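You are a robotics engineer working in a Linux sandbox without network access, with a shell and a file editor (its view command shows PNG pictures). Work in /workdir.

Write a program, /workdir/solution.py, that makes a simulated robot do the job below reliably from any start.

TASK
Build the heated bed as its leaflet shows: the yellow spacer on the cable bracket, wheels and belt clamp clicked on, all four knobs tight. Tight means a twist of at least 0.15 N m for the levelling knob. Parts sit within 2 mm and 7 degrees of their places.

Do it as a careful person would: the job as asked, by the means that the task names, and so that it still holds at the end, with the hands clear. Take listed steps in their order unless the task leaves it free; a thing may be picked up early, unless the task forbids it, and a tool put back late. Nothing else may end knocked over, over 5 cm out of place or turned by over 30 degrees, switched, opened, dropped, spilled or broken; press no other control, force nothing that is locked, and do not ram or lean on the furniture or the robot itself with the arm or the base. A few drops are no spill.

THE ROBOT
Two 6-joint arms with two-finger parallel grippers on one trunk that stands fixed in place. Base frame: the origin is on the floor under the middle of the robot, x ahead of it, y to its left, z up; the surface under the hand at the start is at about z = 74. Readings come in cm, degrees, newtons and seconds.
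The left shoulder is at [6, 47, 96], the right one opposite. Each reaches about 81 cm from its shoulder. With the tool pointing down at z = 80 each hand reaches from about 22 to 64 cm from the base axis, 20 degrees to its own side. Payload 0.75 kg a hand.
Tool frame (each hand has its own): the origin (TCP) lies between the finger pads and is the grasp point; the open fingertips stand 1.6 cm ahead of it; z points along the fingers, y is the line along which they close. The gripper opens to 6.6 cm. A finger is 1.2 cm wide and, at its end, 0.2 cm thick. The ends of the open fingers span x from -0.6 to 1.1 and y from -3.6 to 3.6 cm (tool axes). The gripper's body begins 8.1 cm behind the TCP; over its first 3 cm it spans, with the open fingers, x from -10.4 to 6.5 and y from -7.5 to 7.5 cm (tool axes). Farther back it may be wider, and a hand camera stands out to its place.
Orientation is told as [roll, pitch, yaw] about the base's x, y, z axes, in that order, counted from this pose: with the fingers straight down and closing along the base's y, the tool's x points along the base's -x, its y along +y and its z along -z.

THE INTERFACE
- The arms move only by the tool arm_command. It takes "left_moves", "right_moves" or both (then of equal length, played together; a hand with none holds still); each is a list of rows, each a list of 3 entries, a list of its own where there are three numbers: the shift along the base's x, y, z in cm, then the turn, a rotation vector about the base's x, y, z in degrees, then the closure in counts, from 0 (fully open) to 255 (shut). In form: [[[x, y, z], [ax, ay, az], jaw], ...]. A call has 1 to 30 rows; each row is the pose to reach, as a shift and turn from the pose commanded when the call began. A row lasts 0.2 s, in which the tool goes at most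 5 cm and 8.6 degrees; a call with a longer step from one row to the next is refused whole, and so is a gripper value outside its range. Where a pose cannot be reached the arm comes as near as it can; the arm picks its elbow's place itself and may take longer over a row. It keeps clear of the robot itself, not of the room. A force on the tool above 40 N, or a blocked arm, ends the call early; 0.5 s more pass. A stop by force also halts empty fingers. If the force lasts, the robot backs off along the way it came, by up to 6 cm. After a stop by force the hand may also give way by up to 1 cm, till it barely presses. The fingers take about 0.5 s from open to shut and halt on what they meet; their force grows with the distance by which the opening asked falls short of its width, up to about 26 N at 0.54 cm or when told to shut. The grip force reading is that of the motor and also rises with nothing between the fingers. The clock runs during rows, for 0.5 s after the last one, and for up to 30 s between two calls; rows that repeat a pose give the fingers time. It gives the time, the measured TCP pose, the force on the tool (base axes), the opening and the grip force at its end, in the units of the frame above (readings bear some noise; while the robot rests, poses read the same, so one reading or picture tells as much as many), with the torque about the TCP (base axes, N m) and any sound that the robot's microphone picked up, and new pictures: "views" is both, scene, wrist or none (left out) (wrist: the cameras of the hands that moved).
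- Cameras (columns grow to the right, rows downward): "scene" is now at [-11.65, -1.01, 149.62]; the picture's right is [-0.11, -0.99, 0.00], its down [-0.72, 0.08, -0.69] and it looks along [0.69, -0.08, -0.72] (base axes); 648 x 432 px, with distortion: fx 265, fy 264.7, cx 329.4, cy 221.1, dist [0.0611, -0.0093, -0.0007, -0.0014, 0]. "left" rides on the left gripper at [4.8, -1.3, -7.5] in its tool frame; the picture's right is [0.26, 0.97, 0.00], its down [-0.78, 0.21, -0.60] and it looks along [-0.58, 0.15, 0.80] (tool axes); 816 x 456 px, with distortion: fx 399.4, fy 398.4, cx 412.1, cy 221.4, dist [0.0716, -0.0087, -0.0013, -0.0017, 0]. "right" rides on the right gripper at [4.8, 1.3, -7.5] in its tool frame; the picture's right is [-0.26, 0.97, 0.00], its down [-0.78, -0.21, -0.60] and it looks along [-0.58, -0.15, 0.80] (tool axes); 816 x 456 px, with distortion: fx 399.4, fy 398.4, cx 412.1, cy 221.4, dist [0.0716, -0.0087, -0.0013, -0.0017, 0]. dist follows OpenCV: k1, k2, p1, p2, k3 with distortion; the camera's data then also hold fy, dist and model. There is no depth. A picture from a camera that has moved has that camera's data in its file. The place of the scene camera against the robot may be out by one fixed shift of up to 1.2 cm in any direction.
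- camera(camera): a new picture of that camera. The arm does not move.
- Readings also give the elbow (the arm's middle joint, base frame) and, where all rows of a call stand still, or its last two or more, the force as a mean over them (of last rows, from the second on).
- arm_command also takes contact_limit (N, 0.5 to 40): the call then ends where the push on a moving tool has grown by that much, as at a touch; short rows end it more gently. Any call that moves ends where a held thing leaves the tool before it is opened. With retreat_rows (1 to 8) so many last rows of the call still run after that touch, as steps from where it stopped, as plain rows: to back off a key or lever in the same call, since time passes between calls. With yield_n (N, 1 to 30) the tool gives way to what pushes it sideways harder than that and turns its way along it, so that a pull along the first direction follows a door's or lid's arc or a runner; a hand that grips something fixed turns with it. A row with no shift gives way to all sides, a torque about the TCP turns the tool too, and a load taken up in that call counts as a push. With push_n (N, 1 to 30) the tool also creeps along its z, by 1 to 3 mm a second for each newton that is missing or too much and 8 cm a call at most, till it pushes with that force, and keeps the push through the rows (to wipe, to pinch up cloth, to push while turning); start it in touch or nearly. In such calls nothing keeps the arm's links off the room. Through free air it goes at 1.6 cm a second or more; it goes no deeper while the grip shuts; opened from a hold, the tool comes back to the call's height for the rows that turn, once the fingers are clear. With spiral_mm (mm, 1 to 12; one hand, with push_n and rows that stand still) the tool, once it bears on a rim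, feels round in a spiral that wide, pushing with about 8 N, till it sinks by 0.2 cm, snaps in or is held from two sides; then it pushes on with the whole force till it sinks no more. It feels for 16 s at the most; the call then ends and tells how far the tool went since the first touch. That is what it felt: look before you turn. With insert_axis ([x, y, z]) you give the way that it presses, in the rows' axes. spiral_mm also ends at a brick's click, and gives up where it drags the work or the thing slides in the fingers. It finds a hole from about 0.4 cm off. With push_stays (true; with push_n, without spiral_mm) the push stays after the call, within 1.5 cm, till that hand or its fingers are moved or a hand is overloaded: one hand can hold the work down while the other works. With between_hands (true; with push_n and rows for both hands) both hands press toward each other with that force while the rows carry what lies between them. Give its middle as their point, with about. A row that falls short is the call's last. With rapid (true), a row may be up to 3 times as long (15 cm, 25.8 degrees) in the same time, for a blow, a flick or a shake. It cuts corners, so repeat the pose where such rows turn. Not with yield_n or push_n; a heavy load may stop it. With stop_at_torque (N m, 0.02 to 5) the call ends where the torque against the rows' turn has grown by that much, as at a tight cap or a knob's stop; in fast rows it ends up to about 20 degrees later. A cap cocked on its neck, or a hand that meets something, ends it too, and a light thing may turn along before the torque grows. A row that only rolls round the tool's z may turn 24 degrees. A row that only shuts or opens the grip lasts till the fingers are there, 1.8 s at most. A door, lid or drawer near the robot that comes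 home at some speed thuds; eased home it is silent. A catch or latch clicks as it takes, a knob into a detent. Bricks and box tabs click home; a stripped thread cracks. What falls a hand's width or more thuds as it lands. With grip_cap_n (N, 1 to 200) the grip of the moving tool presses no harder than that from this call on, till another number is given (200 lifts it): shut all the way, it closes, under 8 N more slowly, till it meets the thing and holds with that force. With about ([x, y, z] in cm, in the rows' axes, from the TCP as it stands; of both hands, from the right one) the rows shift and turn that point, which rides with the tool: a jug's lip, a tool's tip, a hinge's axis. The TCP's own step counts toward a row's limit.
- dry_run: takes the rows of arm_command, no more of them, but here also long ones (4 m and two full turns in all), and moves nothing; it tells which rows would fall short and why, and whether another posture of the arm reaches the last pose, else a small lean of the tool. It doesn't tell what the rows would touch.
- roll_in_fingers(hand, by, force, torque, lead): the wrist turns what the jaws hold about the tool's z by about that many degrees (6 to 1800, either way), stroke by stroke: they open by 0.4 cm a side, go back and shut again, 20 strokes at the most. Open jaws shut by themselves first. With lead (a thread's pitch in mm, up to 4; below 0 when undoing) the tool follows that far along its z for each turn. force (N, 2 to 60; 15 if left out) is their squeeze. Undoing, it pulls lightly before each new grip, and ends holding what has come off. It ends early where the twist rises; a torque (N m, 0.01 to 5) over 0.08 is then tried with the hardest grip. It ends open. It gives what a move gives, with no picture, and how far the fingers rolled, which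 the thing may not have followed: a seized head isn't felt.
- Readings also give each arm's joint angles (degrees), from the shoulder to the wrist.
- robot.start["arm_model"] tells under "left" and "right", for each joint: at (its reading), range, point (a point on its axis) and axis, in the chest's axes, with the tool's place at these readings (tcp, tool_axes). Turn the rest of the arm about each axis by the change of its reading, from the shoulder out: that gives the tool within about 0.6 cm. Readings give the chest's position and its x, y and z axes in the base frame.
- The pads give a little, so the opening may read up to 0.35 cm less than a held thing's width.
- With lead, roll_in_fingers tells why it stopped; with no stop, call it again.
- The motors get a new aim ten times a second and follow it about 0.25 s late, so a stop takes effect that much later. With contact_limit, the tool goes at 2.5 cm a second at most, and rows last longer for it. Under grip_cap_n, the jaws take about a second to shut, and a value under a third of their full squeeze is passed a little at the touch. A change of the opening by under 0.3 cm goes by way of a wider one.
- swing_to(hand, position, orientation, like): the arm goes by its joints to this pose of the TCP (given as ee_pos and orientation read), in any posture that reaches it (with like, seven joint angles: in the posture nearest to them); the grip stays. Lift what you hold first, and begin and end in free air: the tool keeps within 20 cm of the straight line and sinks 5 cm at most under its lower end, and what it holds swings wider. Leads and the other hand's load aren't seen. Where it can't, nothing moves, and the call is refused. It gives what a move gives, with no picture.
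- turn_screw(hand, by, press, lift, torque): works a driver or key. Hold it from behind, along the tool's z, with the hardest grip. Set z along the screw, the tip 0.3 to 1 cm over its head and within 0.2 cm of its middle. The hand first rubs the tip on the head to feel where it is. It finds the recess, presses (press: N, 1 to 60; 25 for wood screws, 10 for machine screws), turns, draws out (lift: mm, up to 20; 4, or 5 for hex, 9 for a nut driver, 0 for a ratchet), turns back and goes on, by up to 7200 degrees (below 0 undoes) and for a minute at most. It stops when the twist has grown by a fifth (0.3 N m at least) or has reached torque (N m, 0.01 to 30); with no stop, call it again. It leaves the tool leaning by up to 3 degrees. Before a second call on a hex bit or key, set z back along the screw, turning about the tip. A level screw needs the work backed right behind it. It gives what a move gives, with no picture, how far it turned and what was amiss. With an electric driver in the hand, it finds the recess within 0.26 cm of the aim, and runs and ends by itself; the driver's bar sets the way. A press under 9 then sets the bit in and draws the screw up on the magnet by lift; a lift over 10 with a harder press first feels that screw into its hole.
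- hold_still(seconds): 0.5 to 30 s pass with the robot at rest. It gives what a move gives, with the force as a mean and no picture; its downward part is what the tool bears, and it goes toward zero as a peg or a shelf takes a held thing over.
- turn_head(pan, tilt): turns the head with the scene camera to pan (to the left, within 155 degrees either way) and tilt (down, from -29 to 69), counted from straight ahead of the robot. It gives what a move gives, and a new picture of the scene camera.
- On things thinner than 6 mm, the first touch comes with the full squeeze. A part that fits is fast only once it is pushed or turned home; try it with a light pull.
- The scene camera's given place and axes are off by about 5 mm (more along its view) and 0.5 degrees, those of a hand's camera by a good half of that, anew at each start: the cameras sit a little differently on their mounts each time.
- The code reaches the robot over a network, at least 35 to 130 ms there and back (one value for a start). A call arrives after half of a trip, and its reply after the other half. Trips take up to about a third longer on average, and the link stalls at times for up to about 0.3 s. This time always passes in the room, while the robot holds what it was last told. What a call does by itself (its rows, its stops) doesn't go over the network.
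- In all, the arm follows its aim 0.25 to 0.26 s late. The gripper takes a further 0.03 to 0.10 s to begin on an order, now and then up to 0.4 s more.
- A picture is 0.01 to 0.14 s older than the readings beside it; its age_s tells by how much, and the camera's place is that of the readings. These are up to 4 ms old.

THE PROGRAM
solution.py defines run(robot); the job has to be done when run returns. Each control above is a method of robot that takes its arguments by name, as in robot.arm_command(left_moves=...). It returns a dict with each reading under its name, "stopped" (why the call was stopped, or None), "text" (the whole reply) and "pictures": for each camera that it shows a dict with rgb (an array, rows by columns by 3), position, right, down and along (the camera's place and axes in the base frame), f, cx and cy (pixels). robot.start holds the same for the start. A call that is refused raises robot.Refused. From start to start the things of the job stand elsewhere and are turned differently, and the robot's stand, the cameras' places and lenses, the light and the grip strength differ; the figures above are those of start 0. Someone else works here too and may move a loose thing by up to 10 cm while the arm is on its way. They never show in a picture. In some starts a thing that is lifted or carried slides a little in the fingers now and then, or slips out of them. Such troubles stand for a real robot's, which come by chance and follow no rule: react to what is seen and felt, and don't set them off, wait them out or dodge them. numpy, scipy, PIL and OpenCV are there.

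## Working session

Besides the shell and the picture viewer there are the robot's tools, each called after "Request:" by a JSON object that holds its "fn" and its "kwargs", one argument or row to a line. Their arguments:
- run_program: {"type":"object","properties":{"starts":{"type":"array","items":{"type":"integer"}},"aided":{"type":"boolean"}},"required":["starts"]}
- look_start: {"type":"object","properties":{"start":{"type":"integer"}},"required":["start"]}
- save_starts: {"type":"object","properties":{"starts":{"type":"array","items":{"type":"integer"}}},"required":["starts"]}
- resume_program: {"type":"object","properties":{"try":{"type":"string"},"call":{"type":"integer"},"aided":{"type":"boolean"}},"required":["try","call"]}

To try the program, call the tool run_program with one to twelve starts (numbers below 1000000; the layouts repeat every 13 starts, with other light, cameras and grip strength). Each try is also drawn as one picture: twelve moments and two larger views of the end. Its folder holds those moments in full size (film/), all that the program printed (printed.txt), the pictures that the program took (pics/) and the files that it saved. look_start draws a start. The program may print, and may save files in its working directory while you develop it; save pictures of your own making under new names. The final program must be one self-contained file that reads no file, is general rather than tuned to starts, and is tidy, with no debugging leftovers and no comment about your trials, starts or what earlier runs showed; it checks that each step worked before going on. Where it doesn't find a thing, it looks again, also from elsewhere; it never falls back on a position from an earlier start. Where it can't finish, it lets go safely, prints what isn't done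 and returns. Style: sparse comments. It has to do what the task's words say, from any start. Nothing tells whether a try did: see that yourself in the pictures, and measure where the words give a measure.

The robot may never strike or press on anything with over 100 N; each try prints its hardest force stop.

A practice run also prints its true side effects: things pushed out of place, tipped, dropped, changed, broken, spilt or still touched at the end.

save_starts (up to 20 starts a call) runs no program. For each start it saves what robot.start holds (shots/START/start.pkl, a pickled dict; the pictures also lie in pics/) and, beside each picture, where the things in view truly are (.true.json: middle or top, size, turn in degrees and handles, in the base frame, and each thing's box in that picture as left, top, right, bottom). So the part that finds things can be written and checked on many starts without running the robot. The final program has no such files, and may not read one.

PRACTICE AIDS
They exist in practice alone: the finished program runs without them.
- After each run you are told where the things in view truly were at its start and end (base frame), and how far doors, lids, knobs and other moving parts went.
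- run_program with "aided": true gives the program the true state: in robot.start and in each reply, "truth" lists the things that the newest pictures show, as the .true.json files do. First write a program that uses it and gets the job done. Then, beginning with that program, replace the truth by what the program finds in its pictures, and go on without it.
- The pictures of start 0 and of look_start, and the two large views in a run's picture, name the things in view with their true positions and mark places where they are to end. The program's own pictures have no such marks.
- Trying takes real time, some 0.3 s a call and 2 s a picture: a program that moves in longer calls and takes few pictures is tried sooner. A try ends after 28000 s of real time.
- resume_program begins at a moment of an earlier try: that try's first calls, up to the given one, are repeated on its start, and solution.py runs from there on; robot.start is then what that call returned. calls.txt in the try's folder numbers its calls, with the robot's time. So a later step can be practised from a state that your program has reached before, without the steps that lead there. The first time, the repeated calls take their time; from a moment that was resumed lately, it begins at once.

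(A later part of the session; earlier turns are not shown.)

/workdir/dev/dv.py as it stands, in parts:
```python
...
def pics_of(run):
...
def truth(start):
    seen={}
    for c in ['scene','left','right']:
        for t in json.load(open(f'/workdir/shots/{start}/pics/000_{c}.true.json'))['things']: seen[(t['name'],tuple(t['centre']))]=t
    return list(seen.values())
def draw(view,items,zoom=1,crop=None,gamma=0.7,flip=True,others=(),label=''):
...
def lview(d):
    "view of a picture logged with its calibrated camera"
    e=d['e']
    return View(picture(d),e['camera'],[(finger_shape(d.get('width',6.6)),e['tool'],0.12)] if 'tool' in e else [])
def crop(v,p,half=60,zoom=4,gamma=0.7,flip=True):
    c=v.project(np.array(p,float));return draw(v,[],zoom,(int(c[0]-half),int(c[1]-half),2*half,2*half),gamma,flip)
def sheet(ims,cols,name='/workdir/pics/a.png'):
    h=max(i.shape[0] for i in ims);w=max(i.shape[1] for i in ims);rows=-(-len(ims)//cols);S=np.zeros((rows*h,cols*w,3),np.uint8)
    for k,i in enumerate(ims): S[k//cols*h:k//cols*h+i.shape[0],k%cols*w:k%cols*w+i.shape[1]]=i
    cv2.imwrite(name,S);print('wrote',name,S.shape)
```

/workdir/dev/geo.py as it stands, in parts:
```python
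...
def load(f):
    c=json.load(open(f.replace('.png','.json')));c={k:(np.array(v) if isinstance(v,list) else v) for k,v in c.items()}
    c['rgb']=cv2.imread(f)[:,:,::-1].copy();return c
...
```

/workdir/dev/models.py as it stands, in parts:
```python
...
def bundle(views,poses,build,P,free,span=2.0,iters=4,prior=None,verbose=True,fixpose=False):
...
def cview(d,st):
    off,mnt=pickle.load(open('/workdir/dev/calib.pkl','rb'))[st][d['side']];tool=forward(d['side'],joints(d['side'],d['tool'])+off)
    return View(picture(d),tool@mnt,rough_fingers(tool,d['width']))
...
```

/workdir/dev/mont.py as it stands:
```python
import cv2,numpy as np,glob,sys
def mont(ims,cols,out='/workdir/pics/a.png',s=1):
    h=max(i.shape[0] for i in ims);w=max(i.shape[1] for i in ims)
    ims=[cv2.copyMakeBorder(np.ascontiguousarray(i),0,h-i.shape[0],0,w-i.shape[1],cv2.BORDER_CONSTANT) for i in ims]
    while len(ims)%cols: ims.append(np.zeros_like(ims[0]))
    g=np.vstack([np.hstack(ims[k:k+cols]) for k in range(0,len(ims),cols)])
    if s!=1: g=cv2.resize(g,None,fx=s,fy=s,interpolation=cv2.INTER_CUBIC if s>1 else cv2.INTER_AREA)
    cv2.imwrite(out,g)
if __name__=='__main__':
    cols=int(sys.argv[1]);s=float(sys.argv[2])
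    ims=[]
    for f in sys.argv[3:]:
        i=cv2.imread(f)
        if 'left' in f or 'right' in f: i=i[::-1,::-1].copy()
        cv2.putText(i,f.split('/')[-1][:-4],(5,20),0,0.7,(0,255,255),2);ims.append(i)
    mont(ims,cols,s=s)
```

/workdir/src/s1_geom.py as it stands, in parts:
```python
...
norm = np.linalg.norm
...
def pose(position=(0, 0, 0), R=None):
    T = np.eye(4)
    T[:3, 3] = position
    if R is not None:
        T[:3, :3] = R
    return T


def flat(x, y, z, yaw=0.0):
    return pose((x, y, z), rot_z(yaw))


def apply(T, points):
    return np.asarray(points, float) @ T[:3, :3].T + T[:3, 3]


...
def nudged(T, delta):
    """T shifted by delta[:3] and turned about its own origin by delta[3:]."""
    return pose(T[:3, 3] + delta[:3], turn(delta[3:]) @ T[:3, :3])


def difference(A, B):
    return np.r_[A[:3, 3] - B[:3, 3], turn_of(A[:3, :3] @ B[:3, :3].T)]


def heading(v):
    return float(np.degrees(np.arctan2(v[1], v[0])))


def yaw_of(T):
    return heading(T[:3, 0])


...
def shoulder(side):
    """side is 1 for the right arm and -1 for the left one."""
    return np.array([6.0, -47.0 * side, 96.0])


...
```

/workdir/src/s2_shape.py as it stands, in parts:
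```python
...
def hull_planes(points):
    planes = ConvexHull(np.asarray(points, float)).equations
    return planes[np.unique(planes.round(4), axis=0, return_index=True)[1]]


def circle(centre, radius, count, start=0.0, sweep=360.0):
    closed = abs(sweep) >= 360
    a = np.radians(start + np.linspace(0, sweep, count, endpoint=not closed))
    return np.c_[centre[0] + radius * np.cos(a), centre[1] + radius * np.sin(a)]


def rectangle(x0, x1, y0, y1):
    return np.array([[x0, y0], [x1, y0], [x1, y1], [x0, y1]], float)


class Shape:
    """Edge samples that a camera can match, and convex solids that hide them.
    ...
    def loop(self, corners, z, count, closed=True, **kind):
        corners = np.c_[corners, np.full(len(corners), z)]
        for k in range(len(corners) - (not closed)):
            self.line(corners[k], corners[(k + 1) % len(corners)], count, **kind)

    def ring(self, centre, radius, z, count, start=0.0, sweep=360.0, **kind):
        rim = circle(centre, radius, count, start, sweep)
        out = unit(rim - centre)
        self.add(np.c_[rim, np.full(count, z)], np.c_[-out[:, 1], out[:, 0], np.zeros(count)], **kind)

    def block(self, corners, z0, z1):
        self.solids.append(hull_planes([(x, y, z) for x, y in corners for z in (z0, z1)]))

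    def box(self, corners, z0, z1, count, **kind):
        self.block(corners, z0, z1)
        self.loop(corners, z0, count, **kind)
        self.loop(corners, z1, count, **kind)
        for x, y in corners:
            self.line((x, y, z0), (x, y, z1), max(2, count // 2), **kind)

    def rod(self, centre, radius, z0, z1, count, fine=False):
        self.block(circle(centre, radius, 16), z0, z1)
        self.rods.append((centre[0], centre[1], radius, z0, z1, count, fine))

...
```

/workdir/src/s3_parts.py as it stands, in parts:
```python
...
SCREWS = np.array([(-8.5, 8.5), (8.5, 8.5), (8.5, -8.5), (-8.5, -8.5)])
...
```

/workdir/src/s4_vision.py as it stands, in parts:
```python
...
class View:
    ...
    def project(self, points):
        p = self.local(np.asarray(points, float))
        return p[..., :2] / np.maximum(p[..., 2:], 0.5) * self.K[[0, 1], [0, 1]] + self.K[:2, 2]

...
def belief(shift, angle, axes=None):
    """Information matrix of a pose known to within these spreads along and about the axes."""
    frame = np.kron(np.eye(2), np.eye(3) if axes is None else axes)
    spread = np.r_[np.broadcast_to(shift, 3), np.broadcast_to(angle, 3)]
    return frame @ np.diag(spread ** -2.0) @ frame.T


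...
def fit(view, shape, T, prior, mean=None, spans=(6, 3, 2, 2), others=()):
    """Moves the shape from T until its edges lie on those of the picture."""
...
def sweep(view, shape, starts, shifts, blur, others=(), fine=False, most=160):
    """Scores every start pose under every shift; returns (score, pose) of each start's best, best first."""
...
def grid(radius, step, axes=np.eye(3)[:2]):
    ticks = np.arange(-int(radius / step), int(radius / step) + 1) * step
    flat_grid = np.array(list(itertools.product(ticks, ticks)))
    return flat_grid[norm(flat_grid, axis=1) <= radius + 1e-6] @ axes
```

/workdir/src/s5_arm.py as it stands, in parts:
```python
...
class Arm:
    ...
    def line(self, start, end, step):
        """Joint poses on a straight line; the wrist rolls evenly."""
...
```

```bash
cd /workdir/dev && python3 - <<'E'
from dv import *
P=pics_of('008')
print([(d['i'],d['cam']) for d in P])
E
ls /workdir/runs/008_start2 | head -50; cut -c1-150 /workdir/runs/008_start2/out.txt | tail -28
```

```text
[(2, 'left'), (4, 'left'), (6, 'left'), (8, 'left'), (10, 'left'), (13, 'left'), (15, 'left'), (19, 'right'), (21, 'right'), (23, 'right'), (25, 'right'), (27, 'right'), (30, 'right'), (32, 'right'), (36, 'right'), (38, 'right'), (40, 'right'), (42, 'right'), (44, 'right'), (47, 'right'), (49, 'right'), (51, 'right'), (53, 'right'), (55, 'right'), (57, 'right'), (60, 'right'), (62, 'right')]
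calls.txt
film
film.png
log.pkl
out.txt
p002_left.png
p004_left.png
p006_left.png
p008_left.png
p010_left.png
p013_left.png
p015_left.png
p019_right.png
p021_right.png
p023_right.png
p025_right.png
p027_right.png
p030_right.png
p032_right.png
p036_right.png
p038_right.png
p040_right.png
p042_right.png
p044_right.png
p047_right.png
p049_right.png
p051_right.png
p053_right.png
p055_right.png
p057_right.png
p060_right.png
p062_right.png
pics
printed.txt
solution.py
[22] right 1 None 0.62 666 [-0.34 -0.09 -0.01  0.08  0.01 -0.35] e 0.9
[24] right 2 None 0.64 629 [-0.   -0.08  0.01 -0.1  -0.19  0.01] e 0.6
[26] right 3 None 0.82 659 [ 0.11 -0.1  -0.   -0.27 -0.07 -0.12] e 0.6
[28] right 4 None 0.68 682 [-0.01  0.02  0.02 -0.23 -0.08  0.05] e 0.9
[31] right 5 None 0.55 640 [-0.04 -0.    0.06 -0.02 -0.23  0.09] e 2.2
[33] right 6 None 0.67 600 [ 0.02  0.    0.04 -0.15 -0.23  0.08] e 1.4
[33] [ 0.96  0.33 -0.51 -2.89  0.1  -4.05 -0.1  -0.19 -0.04 -0.08  0.15 -0.04 -0.03 -0.03 -0.05]
[35] plate [42.56  2.89 74.  ] -96.73107100189186 [0.9 1.2 0.9 1.9 1.7 1.6 1.8 1.8 1.3 0.7 1.5 1.3 2.  1.4]
[35] short {'name': 'short bed spacer', 'centre': [35.5, -25.7, 74.7], 'size': [1.6, 1.6, 1.5], 'yaw': 27.0, 'tilt': 0, 'foot_top_z': [74.0, 75.5]}
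[37] short t 74.5 tool [ 35.01 -25.57  78.86] err [-0.02 -0.19 -0.52 -0.45  0.48 -0.39] F [-1.4 -1.2  2.1] T [-0.07  0.05  0.02] w 6.6 taken
[39] short t 78.1 tool [ 35.82 -27.36  78.72] err [ 0.2  -0.16 -0.45 -0.23 -0.18  0.21] F [0.3 0.8 3.5] T [-0.02  0.08 -0.1 ] w 6.6 taken
[39] tall {'name': 'tall bed spacer', 'centre': [48.7, -15.7, 74.9], 'size': [1.6, 1.6, 1.8], 'yaw': -102.0, 'tilt': 0, 'foot_top_z': [74.0, 75.8]}
[41] tall t 81.8 tool [ 48.13 -15.34  79.54] err [-0.09  0.04 -0.03 -0.36  0.03 -0.07] F [-0.7  0.7  1.9] T [-0.02  0.03  0.1 ] w 6.6 taken
[43] tall t 85.4 tool [ 44.54 -17.62  79.15] err [-0.24  0.06 -0.12 -0.78  0.35  0.16] F [ 0.4 -0.2  3.3] T [-0.05  0.11 -0.01] w 6.6 taken
[45] tall t 89.5 tool [ 48.63 -17.18  79.24] err [-0.2   0.01 -0.13 -0.25  0.14  0.01] F [-4.  -1.9  1.4] T [-0.02  0.05 -0.07] w 6.6 taken
[45] wheel {'name': 'rail wheel', 'centre': [49.6, -32.3, 74.5], 'size': [2.4, 2.2, 1.0], 'yaw': -29.0, 'tilt': 0, 'foot_top_z': [74.0, 75.0]}
[48] wheel t 96.2 tool [ 49.28 -31.93  79.06] err [ 0.04 -0.09 -0.12 -0.02  0.14  0.2 ] F [-1.9 -0.4  1.4] T [ 0.04 -0.05  0.05] w 6.6 taken
[50] wheel t 99.5 tool [ 44.88 -32.94  78.49] err [-0.38  0.06 -0.38  0.06  0.48  0.3 ] F [1.8 0.7 3.1] T [-0.04  0.05  0.  ] w 6.6 taken
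[52] wheel t 103.1 tool [ 49.2  -33.78  78.94] err [-0.07 -0.01 -0.03 -0.14 -0.41  0.1 ] F [0.2 0.4 2.7] T [0.05 0.08 0.04] w 6.6 taken
[52] clamp {'name': 'belt clamp', 'centre': [59.6, 4.5, 74.7], 'size': [1.4, 3.6, 1.4], 'yaw': -49.0, 'tilt': 0, 'foot_top_z': [74.0, 75.4]}
[54] clamp t 106.7 tool [56.15  2.59 77.31] err [-0.26  0.4   0.02 -0.09  0.11  0.12] F [-8.8 -9.2  3.7] T [-0.08  0.11  0.06] w 6.6 taken
[56] clamp t 108.6 tool [55.68  1.43 78.59] err [ 0.16 -0.15  0.25 -0.08 -0.32  0.  ] F [-1.3 -1.6  2.7] T [-0.08  0.13  0.02] w 6.6 taken
[58] clamp t 112.4 tool [58.02  1.18 77.63] err [ 0.1   0.08  0.13  0.01 -0.35  0.17] F [-9.8 -6.6  4.5] T [-0.14  0.11 -0.02] w 6.6 taken
[58] knob {'name': 'levelling knob', 'centre': [36.6, -32.6, 74.7], 'size': [4.7, 4.7, 1.4], 'yaw': 60.0, 'tilt': 0, 'foot_top_z': [74.0, 75.4]}
[61] knob t 119.0 tool [ 36.1  -32.21  79.55] err [-0.1  -0.02  0.17 -0.39  0.33 -0.13] F [-0.6 -0.5  1.5] T [0.01 0.09 0.01] w 6.6 taken
[63] knob t 122.6 tool [ 36.38 -34.18  78.94] err [-0.07 -0.09 -0.23  0.11 -0.45  0.13] F [0.7 1.2 2.7] T [-0.04  0.04 -0.02] w 6.6 taken
[65] {'stopped': None, 'text': "right hand would fall short: row 2 (row 2: the arm would meet the robot's body; short by 4.4 cm and 0.0 degrees; no cl
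[66] {'stopped': None, 'text': 'every row is in reach', 'every row is in reach': '', 'truth': [{'name': 'heated bed plate', 'centre': [42.4, 3.1, 75.8
```

```bash
cd /workdir/dev && python3 - <<'E'
from dv import *
P={d['i']+1:d for d in pics_of('008')}
G={'short':([37,39],[35.5,-25.7,74.7]),'tall':([41,43,45],[48.7,-15.7,74.9]),'wheel':([48,50,52],[55,-30.2,74.5]),'clamp':([54,56,58],[59.6,4.5,74.7]),'knob':([61,63],[36.6,-32.6,74.7])}
ims=[]
for n,(I,c) in G.items():
    for i in I:
        v=lview(P[i]);print(n,i,v.project(np.array(c)))
        ims.append(crop(v,c,50 if n in('short','tall','wheel') else 100,3 if n in('short','tall','wheel') else 1.5))
sheet(ims,5)
E
```

```text
short 37 [417.051 169.573]
short 39 [417.091 174.129]
tall 41 [410.85  164.334]
tall 43 [409.454 169.718]
tall 45 [405.846 162.681]
wheel 48 [457.887 305.812]
wheel 50 [441.921 240.771]
wheel 52 [273.41 225.53]
clamp 54 [397.551 163.766]
clamp 56 [417.124 153.734]
clamp 58 [417.67  159.645]
knob 61 [413.222 164.363]
knob 63 [410.965 167.14 ]
wrote /workdir/pics/a.png (900, 1500, 3)
```

View /workdir/pics/a.png

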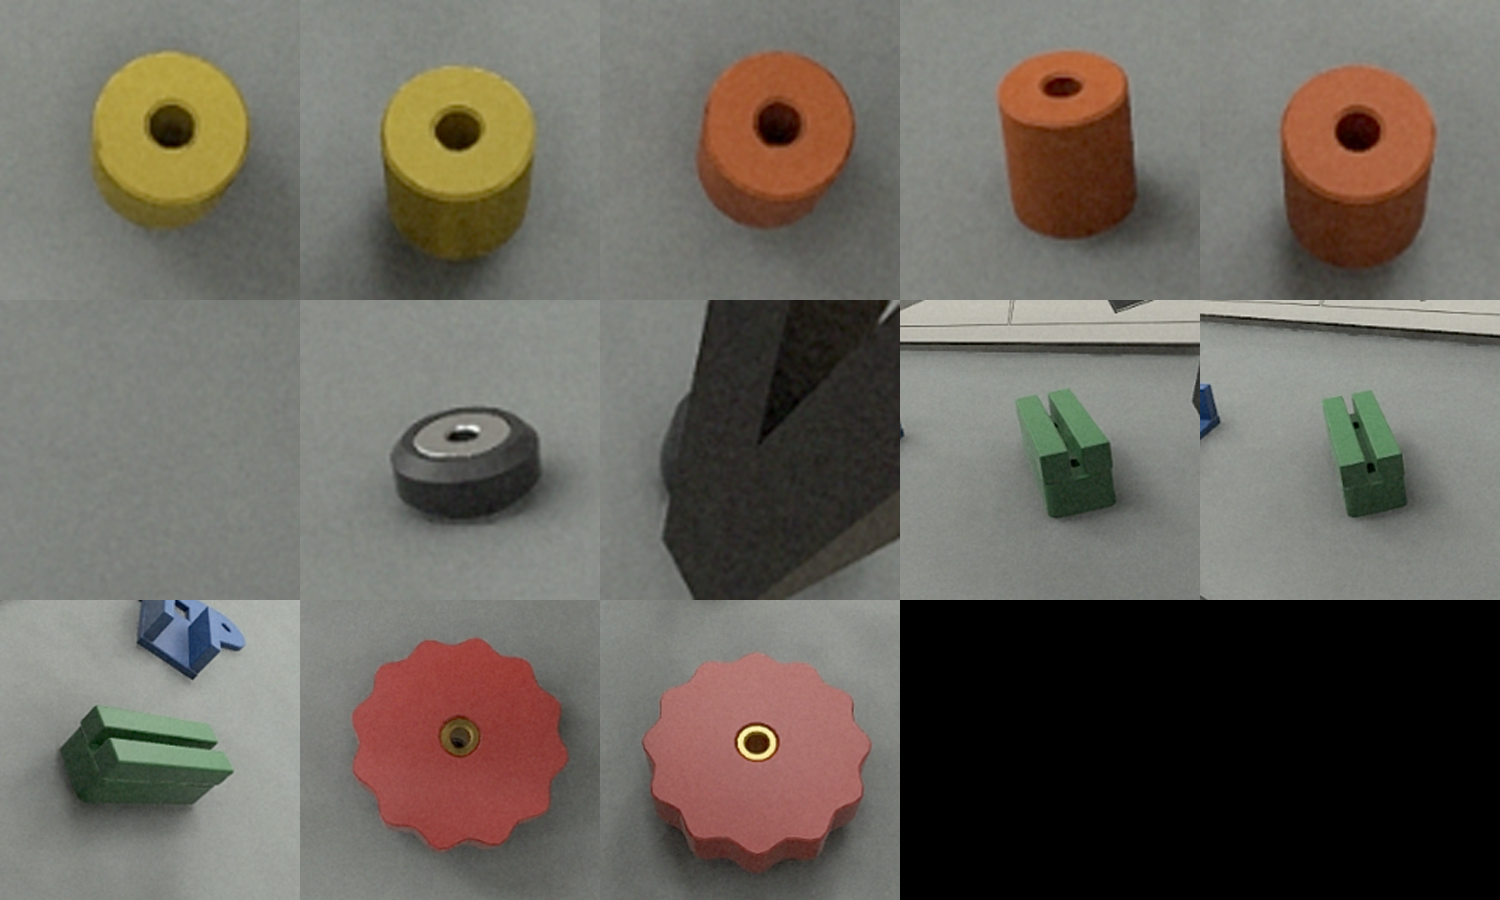

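```bash
cd /workdir/dev && cat > an6.py <<'E'
from models import *
P={d['i']+1:d for d in pics_of('008')}
def spacer(p):
    s=Shape();r,h,c=p['r'],p['h'],p['c']
    s.rod((0,0),r,0.1,h-0.1,6);s.ring((0,0),r-c,h,32);s.ring((0,0),r-p['cb'],0.03,32);s.ring((0,0),p['hole'],h,12,fine=True)
    s.solids=[hull_planes([(x,y,z) for rr,z in ((r-c,0),(r,c),(r,h-c),(r-c,h)) for x,y in circle((0,0),rr,32)])]
    return s
def wheel(p):
    s=Shape();r,h,c,cz=p['r'],p['h'],p['c'],p['cz']
    s.rod((0,0),r,cz,h-cz,3);s.ring((0,0),r-c,h,32);s.ring((0,0),r-c,0,32);s.ring((0,0),r,cz,32);s.ring((0,0),r,h-cz,32);s.ring((0,0),p['b'],h,24,light=1);s.ring((0,0),p['hole'],h,12,fine=True,light=-1)
    s.solids=[hull_planes([(x,y,z) for rr,z in ((r-c,0),(r,cz),(r,h-cz),(r-c,h)) for x,y in circle((0,0),rr,32)])]
    return s
def knob(p):
    s=Shape();a=np.arange(48)*7.5;rr=p['r']+p['a']*np.cos(np.radians(12*a));o=np.c_[rr*np.cos(np.radians(a)),rr*np.sin(np.radians(a))]
    s.loop(o,p['h'],2);s.loop(o,0,1);s.block(circle((0,0),p['r']-p['a'],24),0,p['h']);s.ring((0,0),p['b'],p['h'],16);s.ring((0,0),p['hole'],p['h'],12,fine=True)
    return s
def clamp(p):
    s=Shape();s.box(rectangle(-p['x'],p['x'],-p['y'],p['y']),0,p['z'],5)
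    s.box(rectangle(-p['x'],-p['s'],-p['y'],p['y']),p['z'],p['h'],5);s.box(rectangle(p['s'],p['x'],-p['y'],p['y']),p['z'],p['h'],5)
    return s
ims=[]
for n,I,c,b,p,free in [('short',[37,39],[35.5,-25.7,0],spacer,dict(r=.8,h=1.5,c=.04,cb=.02,hole=.23),['r','c','cb','hole']),
   ('tall',[41,43,45],[48.7,-15.7,0],spacer,dict(r=.8,h=1.8,c=.04,cb=.02,hole=.23),['r','c','cb','hole']),
   ('wheel',[50],[55,-30.2,0],wheel,dict(r=1.2,h=1.0,c=.22,cz=.22,b=.8,hole=.26),['c','cz','b','hole']),
   ('clamp',[54,56,58],[59.6,4.5,-49],clamp,dict(x=.7,y=1.8,z=.8,h=1.4,s=.15),['x','y','z','s']),
   ('knob',[61,63],[36.6,-32.6,60],knob,dict(r=2.25,a=.1,h=1.4,b=.42,hole=.22),['r','a','b','hole'])]:
    V=[lview(P[i]) for i in I];T0=flat(c[0],c[1],74,c[2]);Ts=[]
    for v in V:
        T=sweep(v,b(p),[nudged(T0,[0,0,0,0,0,a]) for a in ((0,) if n!='knob' else (-15,-10,-5,0,5,10))],grid(.8,.04),1.5)[0][1]
        f=fit(v,b(p),T,belief([.5,.5,.1],[.3,.3,5]));Ts.append(f.T);print(n,f.T[:3,3],yaw_of(f.T),f.match)
    p,Ts=bundle(V,Ts,b,p,free,prior=belief([.5,.5,.02],[.1,.1,5]))
    ims+=[draw(v,[(b(p),T)],3 if n not in('knob','clamp') else 1.8,100 if n not in('knob','clamp') else 166) for v,T in zip(V,Ts)]
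sheet(ims,4)
E
python3 an6.py
```

```text
short [ 35.545 -25.875  74.192] -0.01934053359575057 0.7697695533353278
short [ 35.658 -25.941  74.081] -0.00827271891705285 0.8322182201540655
{'r': (0.78, 0.004), 'c': (0.005, 0.004), 'cb': (0.004, 0.005), 'hole': (0.226, 0.003)} rms,match [0.397 0.913]
tall [ 48.8   -15.943  74.191] -0.003699463149849572 0.7990600477660607
tall [ 48.837 -15.936  73.964] -0.003722351168444262 0.8322157286933697
tall [ 48.871 -16.003  74.097] -0.015922701097830304 0.8010009534887583
{'r': (0.785, 0.003), 'c': (0.003, 0.003), 'cb': (0.013, 0.004), 'hole': (0.225, 0.003)} rms,match [0.318 0.941]
wheel [ 54.514 -30.615  73.936] -0.0010726643295059619 0.6982546704739218
{'c': (0.203, 0.007), 'cz': (0.21, 0.007), 'b': (0.767, 0.008), 'hole': (0.225, 0.011)} rms,match [0.456 0.795]
clamp [59.873  4.347 73.924] -48.82423464743757 0.6664269205468917
clamp [59.911  4.347 73.853] -49.18496776387542 0.6707462091961334
clamp [59.771  4.364 73.894] -48.67164181015493 0.6970966766757136
{'x': (0.697, 0.002), 'y': (1.797, 0.005), 'z': (0.797, 0.005), 's': (0.132, 0.003)} rms,match [0.506 0.753]
knob [ 36.702 -32.766  74.124] 60.189030876072636 0.6921713916722283
knob [ 36.786 -32.856  74.092] 60.17053723285286 0.6095981752084125
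{'r': (2.252, 0.002), 'a': (0.132, 0.002), 'b': (0.395, 0.003), 'hole': (0.241, 0.004)} rms,match [0.437 0.829]
wrote /workdir/pics/a.png (900, 1200, 3)
```

View /workdir/pics/a.png

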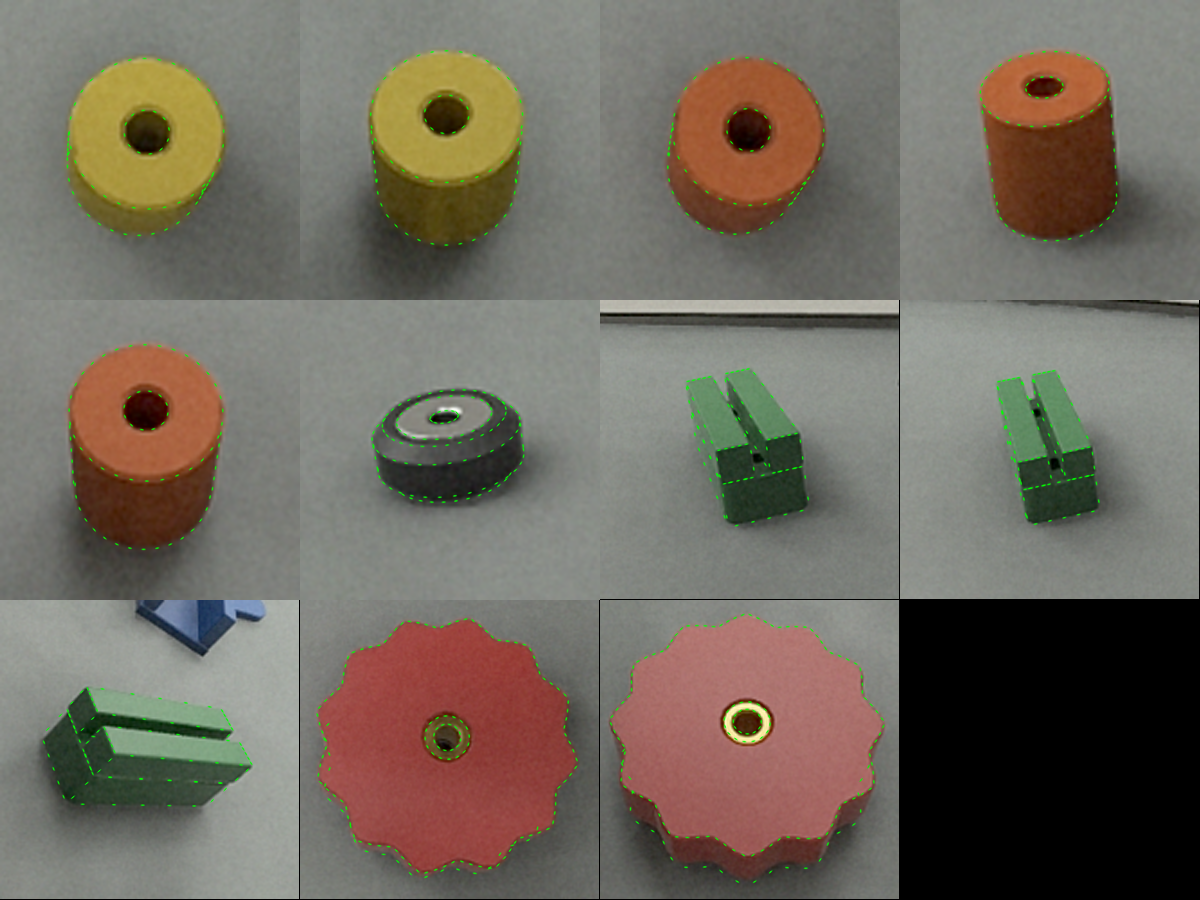

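```bash
cd /workdir/dev && python3 - <<'E'
from models import *
P=pics_of('004');print([(d['i'],d['cam']) for d in P])
print(pickle.load(open('carr0.pkl','rb')))
print([t for t in truth(0) if 'bracket' in t['name'] or 'carriage' in t['name']])
ims=[]
for d in P:
    if d['i'] in (2,3,5,8,9,10):
        v=cview(d,0);ims.append(draw(v,[],0.9))
sheet(ims,2)
E
```

```text
[(2, 'left'), (3, 'left'), (4, 'left'), (5, 'left'), (6, 'left'), (7, 'left'), (8, 'left'), (9, 'left'), (10, 'left'), (11, 'left'), (12, 'left'), (13, 'left'), (15, 'right'), (17, 'right'), (18, 'right'), (19, 'right')]
[[-0.093  0.995  0.028 45.557]
 [-0.989 -0.095  0.113 32.487]
 [ 0.115 -0.017  0.993 75.557]
 [ 0.     0.     0.     1.   ]]
[{'name': 'cable bracket', 'centre': [53.1, 14.9, 74.7], 'size': [5.0, 5.8, 1.4], 'yaw': -87.0, 'tilt': 0, 'foot_top_z': [74.0, 75.4]}, {'name': 'bed carriage', 'centre': [44.9, 32.7, 76.2], 'size': [19.4, 19.4, 2.1], 'yaw': -95.0, 'tilt': 6, 'foot_top_z': [74.0, 78.4]}]
wrote /workdir/pics/a.png (1230, 1468, 3)
```

View /workdir/pics/a.png

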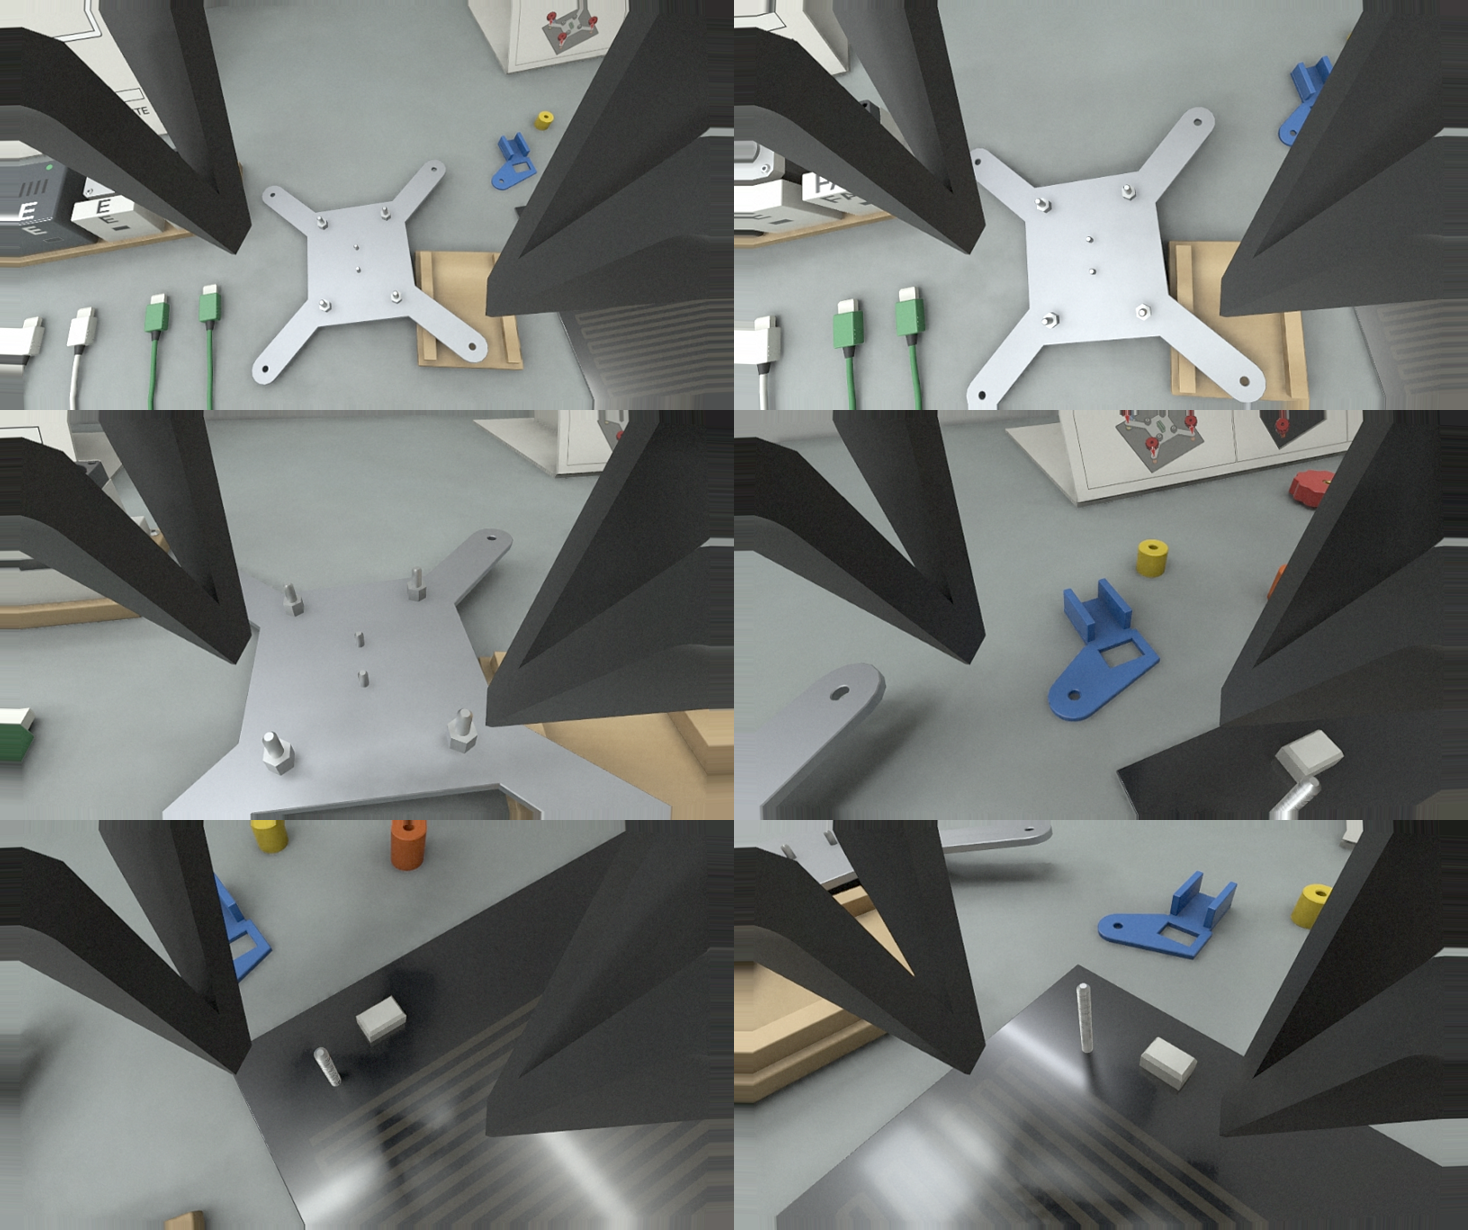

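```bash
cd /workdir/dev && cat > an7.py <<'E'
from models import *
P={d['i']:d for d in pics_of('004')}
def tangent(p,c,r,sg):
    v=np.array(p)-c;a=heading(v)+sg*np.degrees(np.arccos(r/norm(v)));return a
def carriage(p):
    s=Shape();t=p['t'];c=np.array([p['h'],p['h']]);a=np.array([p['ax'],p['ay']]);b=np.array([p['bx'],p['by']])
    a0=tangent(a,c,p['r'],1);a1=tangent(b,c,p['r'],-1);sw=(a1-a0)%360
    arm=np.vstack([a,circle(c,p['r'],9,a0,sw),b])
    s.block(np.vstack([q*[i,j] for q in (a,b) for i in(1,-1) for j in (1,-1)]),-t,0)
    for i in (1,-1):
        for j in (1,-1):
            m=np.array([i,j]);s.block(arm*m,-t,0)
            for z in (0,-t):
                s.loop(arm[:2]*m,z,10,closed=False);s.loop(arm[-2:]*m,z,10,closed=False);s.loop(arm[1:-1]*m,z,1,closed=False)
            s.ring(c*m,p['hole'],0,10,fine=True)
            st=np.array([p['sx'],p['sy']])*m
            s.rod(st,p['sr'],p['hz'],p['sz'],3,fine=True);s.ring(st,p['sr'],p['sz'],6,fine=True)
            hx=circle(st,p['hr'],6,p['ha']);s.box(hx,0,p['hz'],1,fine=True)
        for z in (0,-t):
            s.line((i*a[0],-a[1],z),(i*a[0],a[1],z),10);s.line((-b[0],i*b[1],z),(b[0],i*b[1],z),10)
        s.rod((0,i*p['py']),p['pr'],0,p['pz'],3,fine=True);s.ring((0,i*p['py']),p['pr'],p['pz'],6,fine=True)
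    return s
def bracket(p):
    s=Shape();t=p['t'];r=p['r'];A=np.array([p['x1'],p['y0']]);B=np.array([p['x1'],p['y1']]);C=np.array([p['cx'],p['cy']])
    a0=tangent(C,np.zeros(2),r,1);a1=tangent(A,np.zeros(2),r,-1)
    o=np.vstack([C,circle((0,0),r,9,a0,(a1-a0)%360),A,B])
    s.block(o,0,t)
    for z in (0,t):
        s.loop(o[:2],z,5,closed=False);s.loop(o[1:-2],z,1,closed=False);s.loop(o[-3:],z,7,closed=False)
    s.ring((0,0),p['hole'],t,10,fine=True);s.loop(rectangle(p['wx0'],p['wx1'],p['wy0'],p['wy1']),t,4)
    s.block(rectangle(p['kx0'],p['kx1'],p['y1'],p['ky1']),0,t);s.line((p['kx0'],p['ky1'],0),(p['kx1'],p['ky1'],0),5);s.line((p['kx0'],p['ky1'],t),(p['kx1'],p['ky1'],t),5)
    s.box(rectangle(p['kx0'],p['kx0']+p['w'],p['ky0'],p['ky1']),0,p['h'],4);s.box(rectangle(p['kx1']-p['w'],p['kx1'],p['ky0'],p['ky1']),0,p['h'],4)
    return s
if __name__=='__main__':
    p=dict(t=.4,h=8.5,ax=4.8,ay=3.1,bx=3.9,by=5.6,r=1.2,hole=.27,sx=3.1,sy=4,sr=.25,sz=1.7,hz=.7,hr=.55,ha=0,py=1.1,pr=.15,pz=.7)
    V=[cview(P[i],0) for i in range(2,8)];T0=pickle.load(open('carr0.pkl','rb'))
    Ts=[fit(v,carriage(p),T0,belief(1,3),spans=(12,8,6,3,2)).T for v in V]
    p,Ts=bundle(V,Ts,carriage,p,['ax','ay','bx','by','r'],span=5)
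    p,Ts=bundle(V,Ts,carriage,p,['ax','ay','bx','by','r','hole','sx','sy','sr','sz','hz','hr','py','pr','pz','t'],span=2.5,iters=6)
    for T in Ts: print(difference(T,T0))
    ims=[draw(V[k],[(carriage(p),Ts[k])],1.5,(180,0,500,456)) for k in (1,3)]
    p=dict(t=.3,r=1.0,x1=4,y0=.05,y1=2.05,cx=1.6,cy=2.05,hole=.25,wx0=1.86,wx1=3.54,wy0=.56,wy1=1.64,kx0=1.6,kx1=3.8,ky0=2.2,ky1=4.8,w=.4,h=1.4)
    V=[cview(P[i],0) for i in (8,10,2)];T0=flat(53.1,14.9,74,-87)@pose((-1.5,-1.9,0));Ts=[]
    for v in V:
        T=sweep(v,bracket(p),[T0],grid(1,.05),1.5)[0][1];Ts.append(fit(v,bracket(p),T,belief([.5,.5,.2],[1,1,3]),spans=(4,3,2)).T)
    p,Ts=bundle(V,Ts,bracket,p,['r','y0','y1','cx','cy','hole','wx0','wx1','wy0','wy1','kx0','kx1','ky0','w'],span=2.5,iters=6,prior=belief([.5,.5,.1],[.5,.5,3]))
    for T in Ts: print(difference(T,T0))
    ims+=[draw(V[k],[(bracket(p),Ts[k])],3.4,200) for k in (0,1)]
    sheet(ims,2)
E
python3 an7.py
```

```text
{'ax': (4.772, 0.002), 'ay': (3.124, 0.005), 'bx': (3.912, 0.006), 'by': (5.569, 0.003), 'r': (1.159, 0.003)} rms,match [0.962 0.857]
{'ax': (4.779, 0.003), 'ay': (3.111, 0.004), 'bx': (3.895, 0.005), 'by': (5.576, 0.003), 'r': (1.172, 0.002), 'hole': (0.251, 0.003), 'sx': (3.097, 0.002), 'sy': (4.0, 0.002), 'sr': (0.239, 0.001), 'sz': (1.57, 0.008), 'hz': (0.689, 0.008), 'hr': (0.521, 0.002), 'py': (1.101, 0.003), 'pr': (0.107, 0.002), 'pz': (0.71, 0.01), 't': (-0.004, 0.004)} rms,match [0.449 0.849]
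[-0.042  0.024  0.026  0.38  -0.191  0.036]
[-0.003  0.002  0.025  0.358 -0.238  0.005]
[-0.013  0.041  0.015  0.374 -0.383  0.022]
[-0.031  0.076  0.05   0.302 -0.26   0.073]
[ 0.013  0.05   0.014 -0.013 -0.217  0.034]
[-0.01   0.009  0.056  0.048 -0.199  0.058]
{'r': (0.997, 0.006), 'y0': (0.114, 0.013), 'y1': (2.05, 0.5), 'cx': (1.528, 0.42), 'cy': (2.174, 0.272), 'hole': (0.222, 0.005), 'wx0': (1.859, 0.009), 'wx1': (3.565, 0.009), 'wy0': (0.543, 0.012), 'wy1': (1.632, 0.012), 'kx0': (1.626, 0.009), 'kx1': (3.808, 0.01), 'ky0': (2.213, 0.009), 'w': (0.373, 0.006)} rms,match [0.376 0.921]
[ 0.549 -0.092 -0.072 -0.535 -0.125 -0.565]
[ 0.563 -0.064 -0.046 -0.162 -0.068 -0.558]
[ 0.534 -0.144 -0.105 -0.372 -0.058 -0.635]
wrote /workdir/pics/a.png (1368, 1500, 3)
```

View /workdir/pics/a.png

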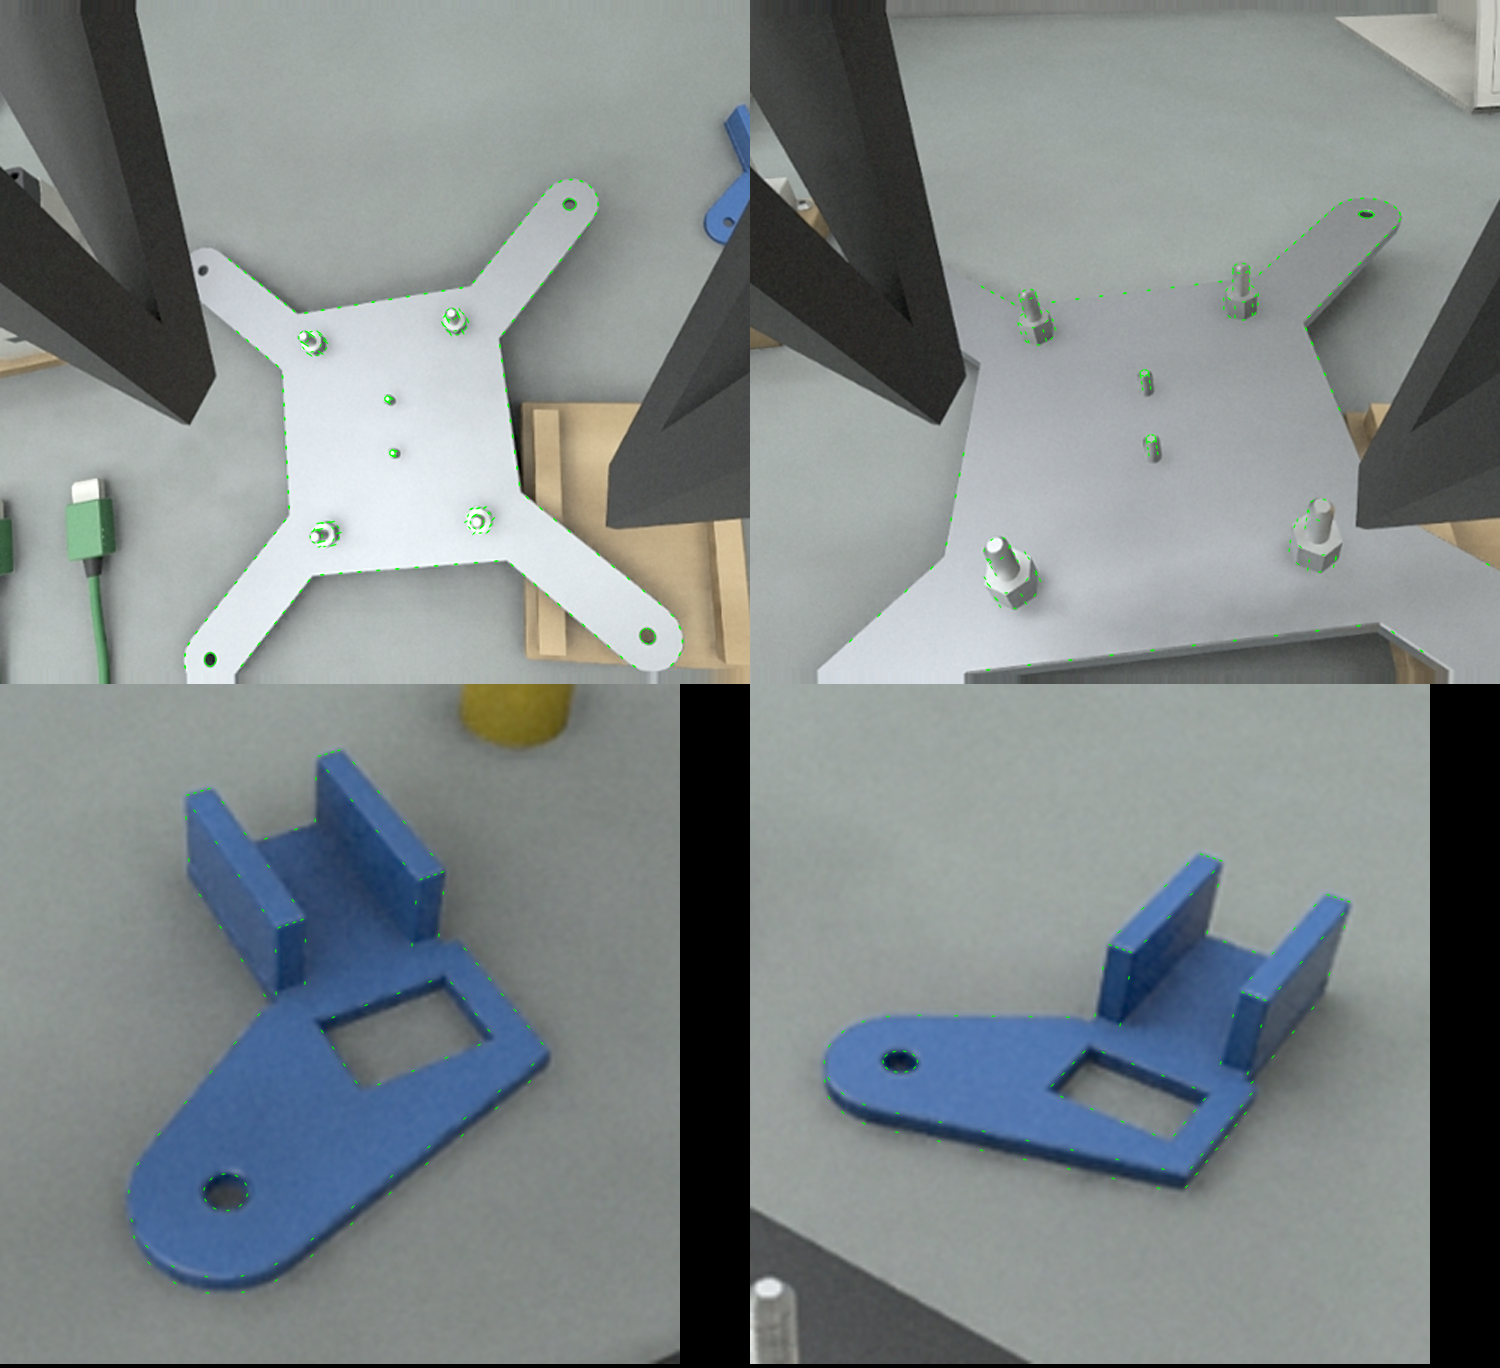

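```bash
cd /workdir/dev
python3 - <<'E'
from dv import *
import matplotlib;matplotlib.use('Agg');import matplotlib.pyplot as plt
fig,ax=plt.subplots(4,4,figsize=(17,13));ax=ax.ravel()
col={'short':'y','tall':'orange','wheel':'k','knob':'r','clamp':'g','bracket':'b','plate':'k','carriage':'gray','rest':'tan'}
for S in range(13):
    a=ax[S];line=[]
    for t in truth(S):
        k=[k for k in col if k in t['name']];k='rest' if 'rest' in t['name'] else (k[0] if k else None)
        c=np.array(t['centre']);T=flat(*c,t['yaw']);sx,sy=t['size'][0]/2,t['size'][1]/2
        if k=='carriage':
            for i in (1,-1): q=apply(T,[[8.5,8.5*i,0],[-8.5,-8.5*i,0]]);a.plot(-q[:,1],q[:,0],color='gray',lw=5)
            q=apply(T,[[0,3,0],[0,-3,0]]);a.plot(-q[:,1],q[:,0],'c')
        elif k in('short','tall','wheel','knob'): a.add_patch(plt.Circle((-c[1],c[0]),sx,color=col[k]))
        else:
            q=apply(T,np.c_[rectangle(-sx,sx,-sy,sy),np.zeros(4)])[[0,1,2,3,0]];a.plot(-q[:,1],q[:,0],color=col.get(k,'m'))
            if k=='plate':
                q=apply(T,np.c_[SCREWS,np.zeros(4)]);a.plot(-q[:,1],q[:,0],'k.');a.plot(-q[0,1],q[0,0],'bo')
    for sd in (1,-1): a.add_patch(plt.Circle((47*sd,6),59,fill=False,ls=':'));a.add_patch(plt.Circle((47*sd,6),69,fill=False,ls=':',color='r'))
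    a.set_xlim(-50,50);a.set_ylim(15,80);a.set_aspect(1);a.set_title(S,fontsize=9,pad=1);a.tick_params(labelsize=7)
for a in ax[13:]: a.axis('off')
plt.tight_layout(pad=.3);plt.savefig('/workdir/pics/a.png',dpi=100)
print({t['name'] for S in range(13) for t in truth(S)})
E
```

```text
Traceback (most recent call last):
  File "<stdin>", line 2, in <module>
ModuleNotFoundError: No module named 'matplotlib'
```

```bash
cd /workdir/dev && cat > lay.py <<'E'
from dv import *
col={'short':(0,220,220),'tall':(0,140,255),'wheel':(0,0,0),'knob':(0,0,220),'clamp':(0,160,0),'bracket':(255,80,0),'plate':(0,0,0),'carriage':(140,140,140),'rest':(90,160,200)}
def kind_of(t):
    k=[k for k in col if k in t['name']];return 'rest' if 'rest' in t['name'] else (k[0] if k else None)
def layout(things,label=''):
    s=4.4;im=np.full((int(66*s),int(100*s),3),255,np.uint8);px=lambda q:np.rint(np.c_[(52-np.atleast_2d(q)[:,1])*s,(82-np.atleast_2d(q)[:,0])*s]).astype(np.int32)
    for sd in (1,-1):
        for r,c in ((59,(200,200,200)),(69,(200,200,255))): cv2.circle(im,tuple(px(shoulder(sd))[0]),int(r*s),c,1,cv2.LINE_AA)
    for t in things:
        k=kind_of(t);c=np.array(t['centre']);T=flat(*c,t['yaw']);sx,sy=t['size'][0]/2,t['size'][1]/2
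        if k=='carriage':
            for i in (1,-1): cv2.polylines(im,[px(apply(T,[[8.5,8.5*i,0],[-8.5,-8.5*i,0]]))],0,col[k],7,cv2.LINE_AA)
            cv2.polylines(im,[px(apply(T,[[0,3,0],[0,-3,0]]))],0,(255,255,0),2,cv2.LINE_AA)
        elif k in('short','tall','wheel','knob'): cv2.circle(im,tuple(px(c)[0]),int(sx*s+.5),col[k],-1,cv2.LINE_AA)
        else:
            cv2.polylines(im,[px(apply(T,np.c_[rectangle(-sx,sx,-sy,sy),np.zeros(4)]))],1,col.get(k,(255,0,255)),1,cv2.LINE_AA)
            if k=='plate':
                for j,q in enumerate(px(apply(T,np.c_[SCREWS,np.zeros(4)]))): cv2.circle(im,tuple(q),3 if j==0 else 1,(255,0,0),-1)
            if k=='bracket': cv2.polylines(im,[px(apply(T,[[1.2,.3,0],[1.2,2.9,0]]))],0,col[k],5)
    cv2.putText(im,label,(3,14),0,.5,(0,0,0),1);cv2.rectangle(im,(0,0),im.shape[1::-1],(0,0,0));return im
if __name__=='__main__':
    sheet([layout(truth(S),str(S)) for S in range(13)],4)
    print({t['name'] for S in range(13) for t in truth(S)})
E
python3 lay.py
```

```text
wrote /workdir/pics/a.png (1160, 1760, 3)
{'heated bed plate', 'rail wheel', 'tall bed spacer', 'short bed spacer', 'belt clamp', 'bed carriage', 'levelling knob', 'cable bracket'}
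```

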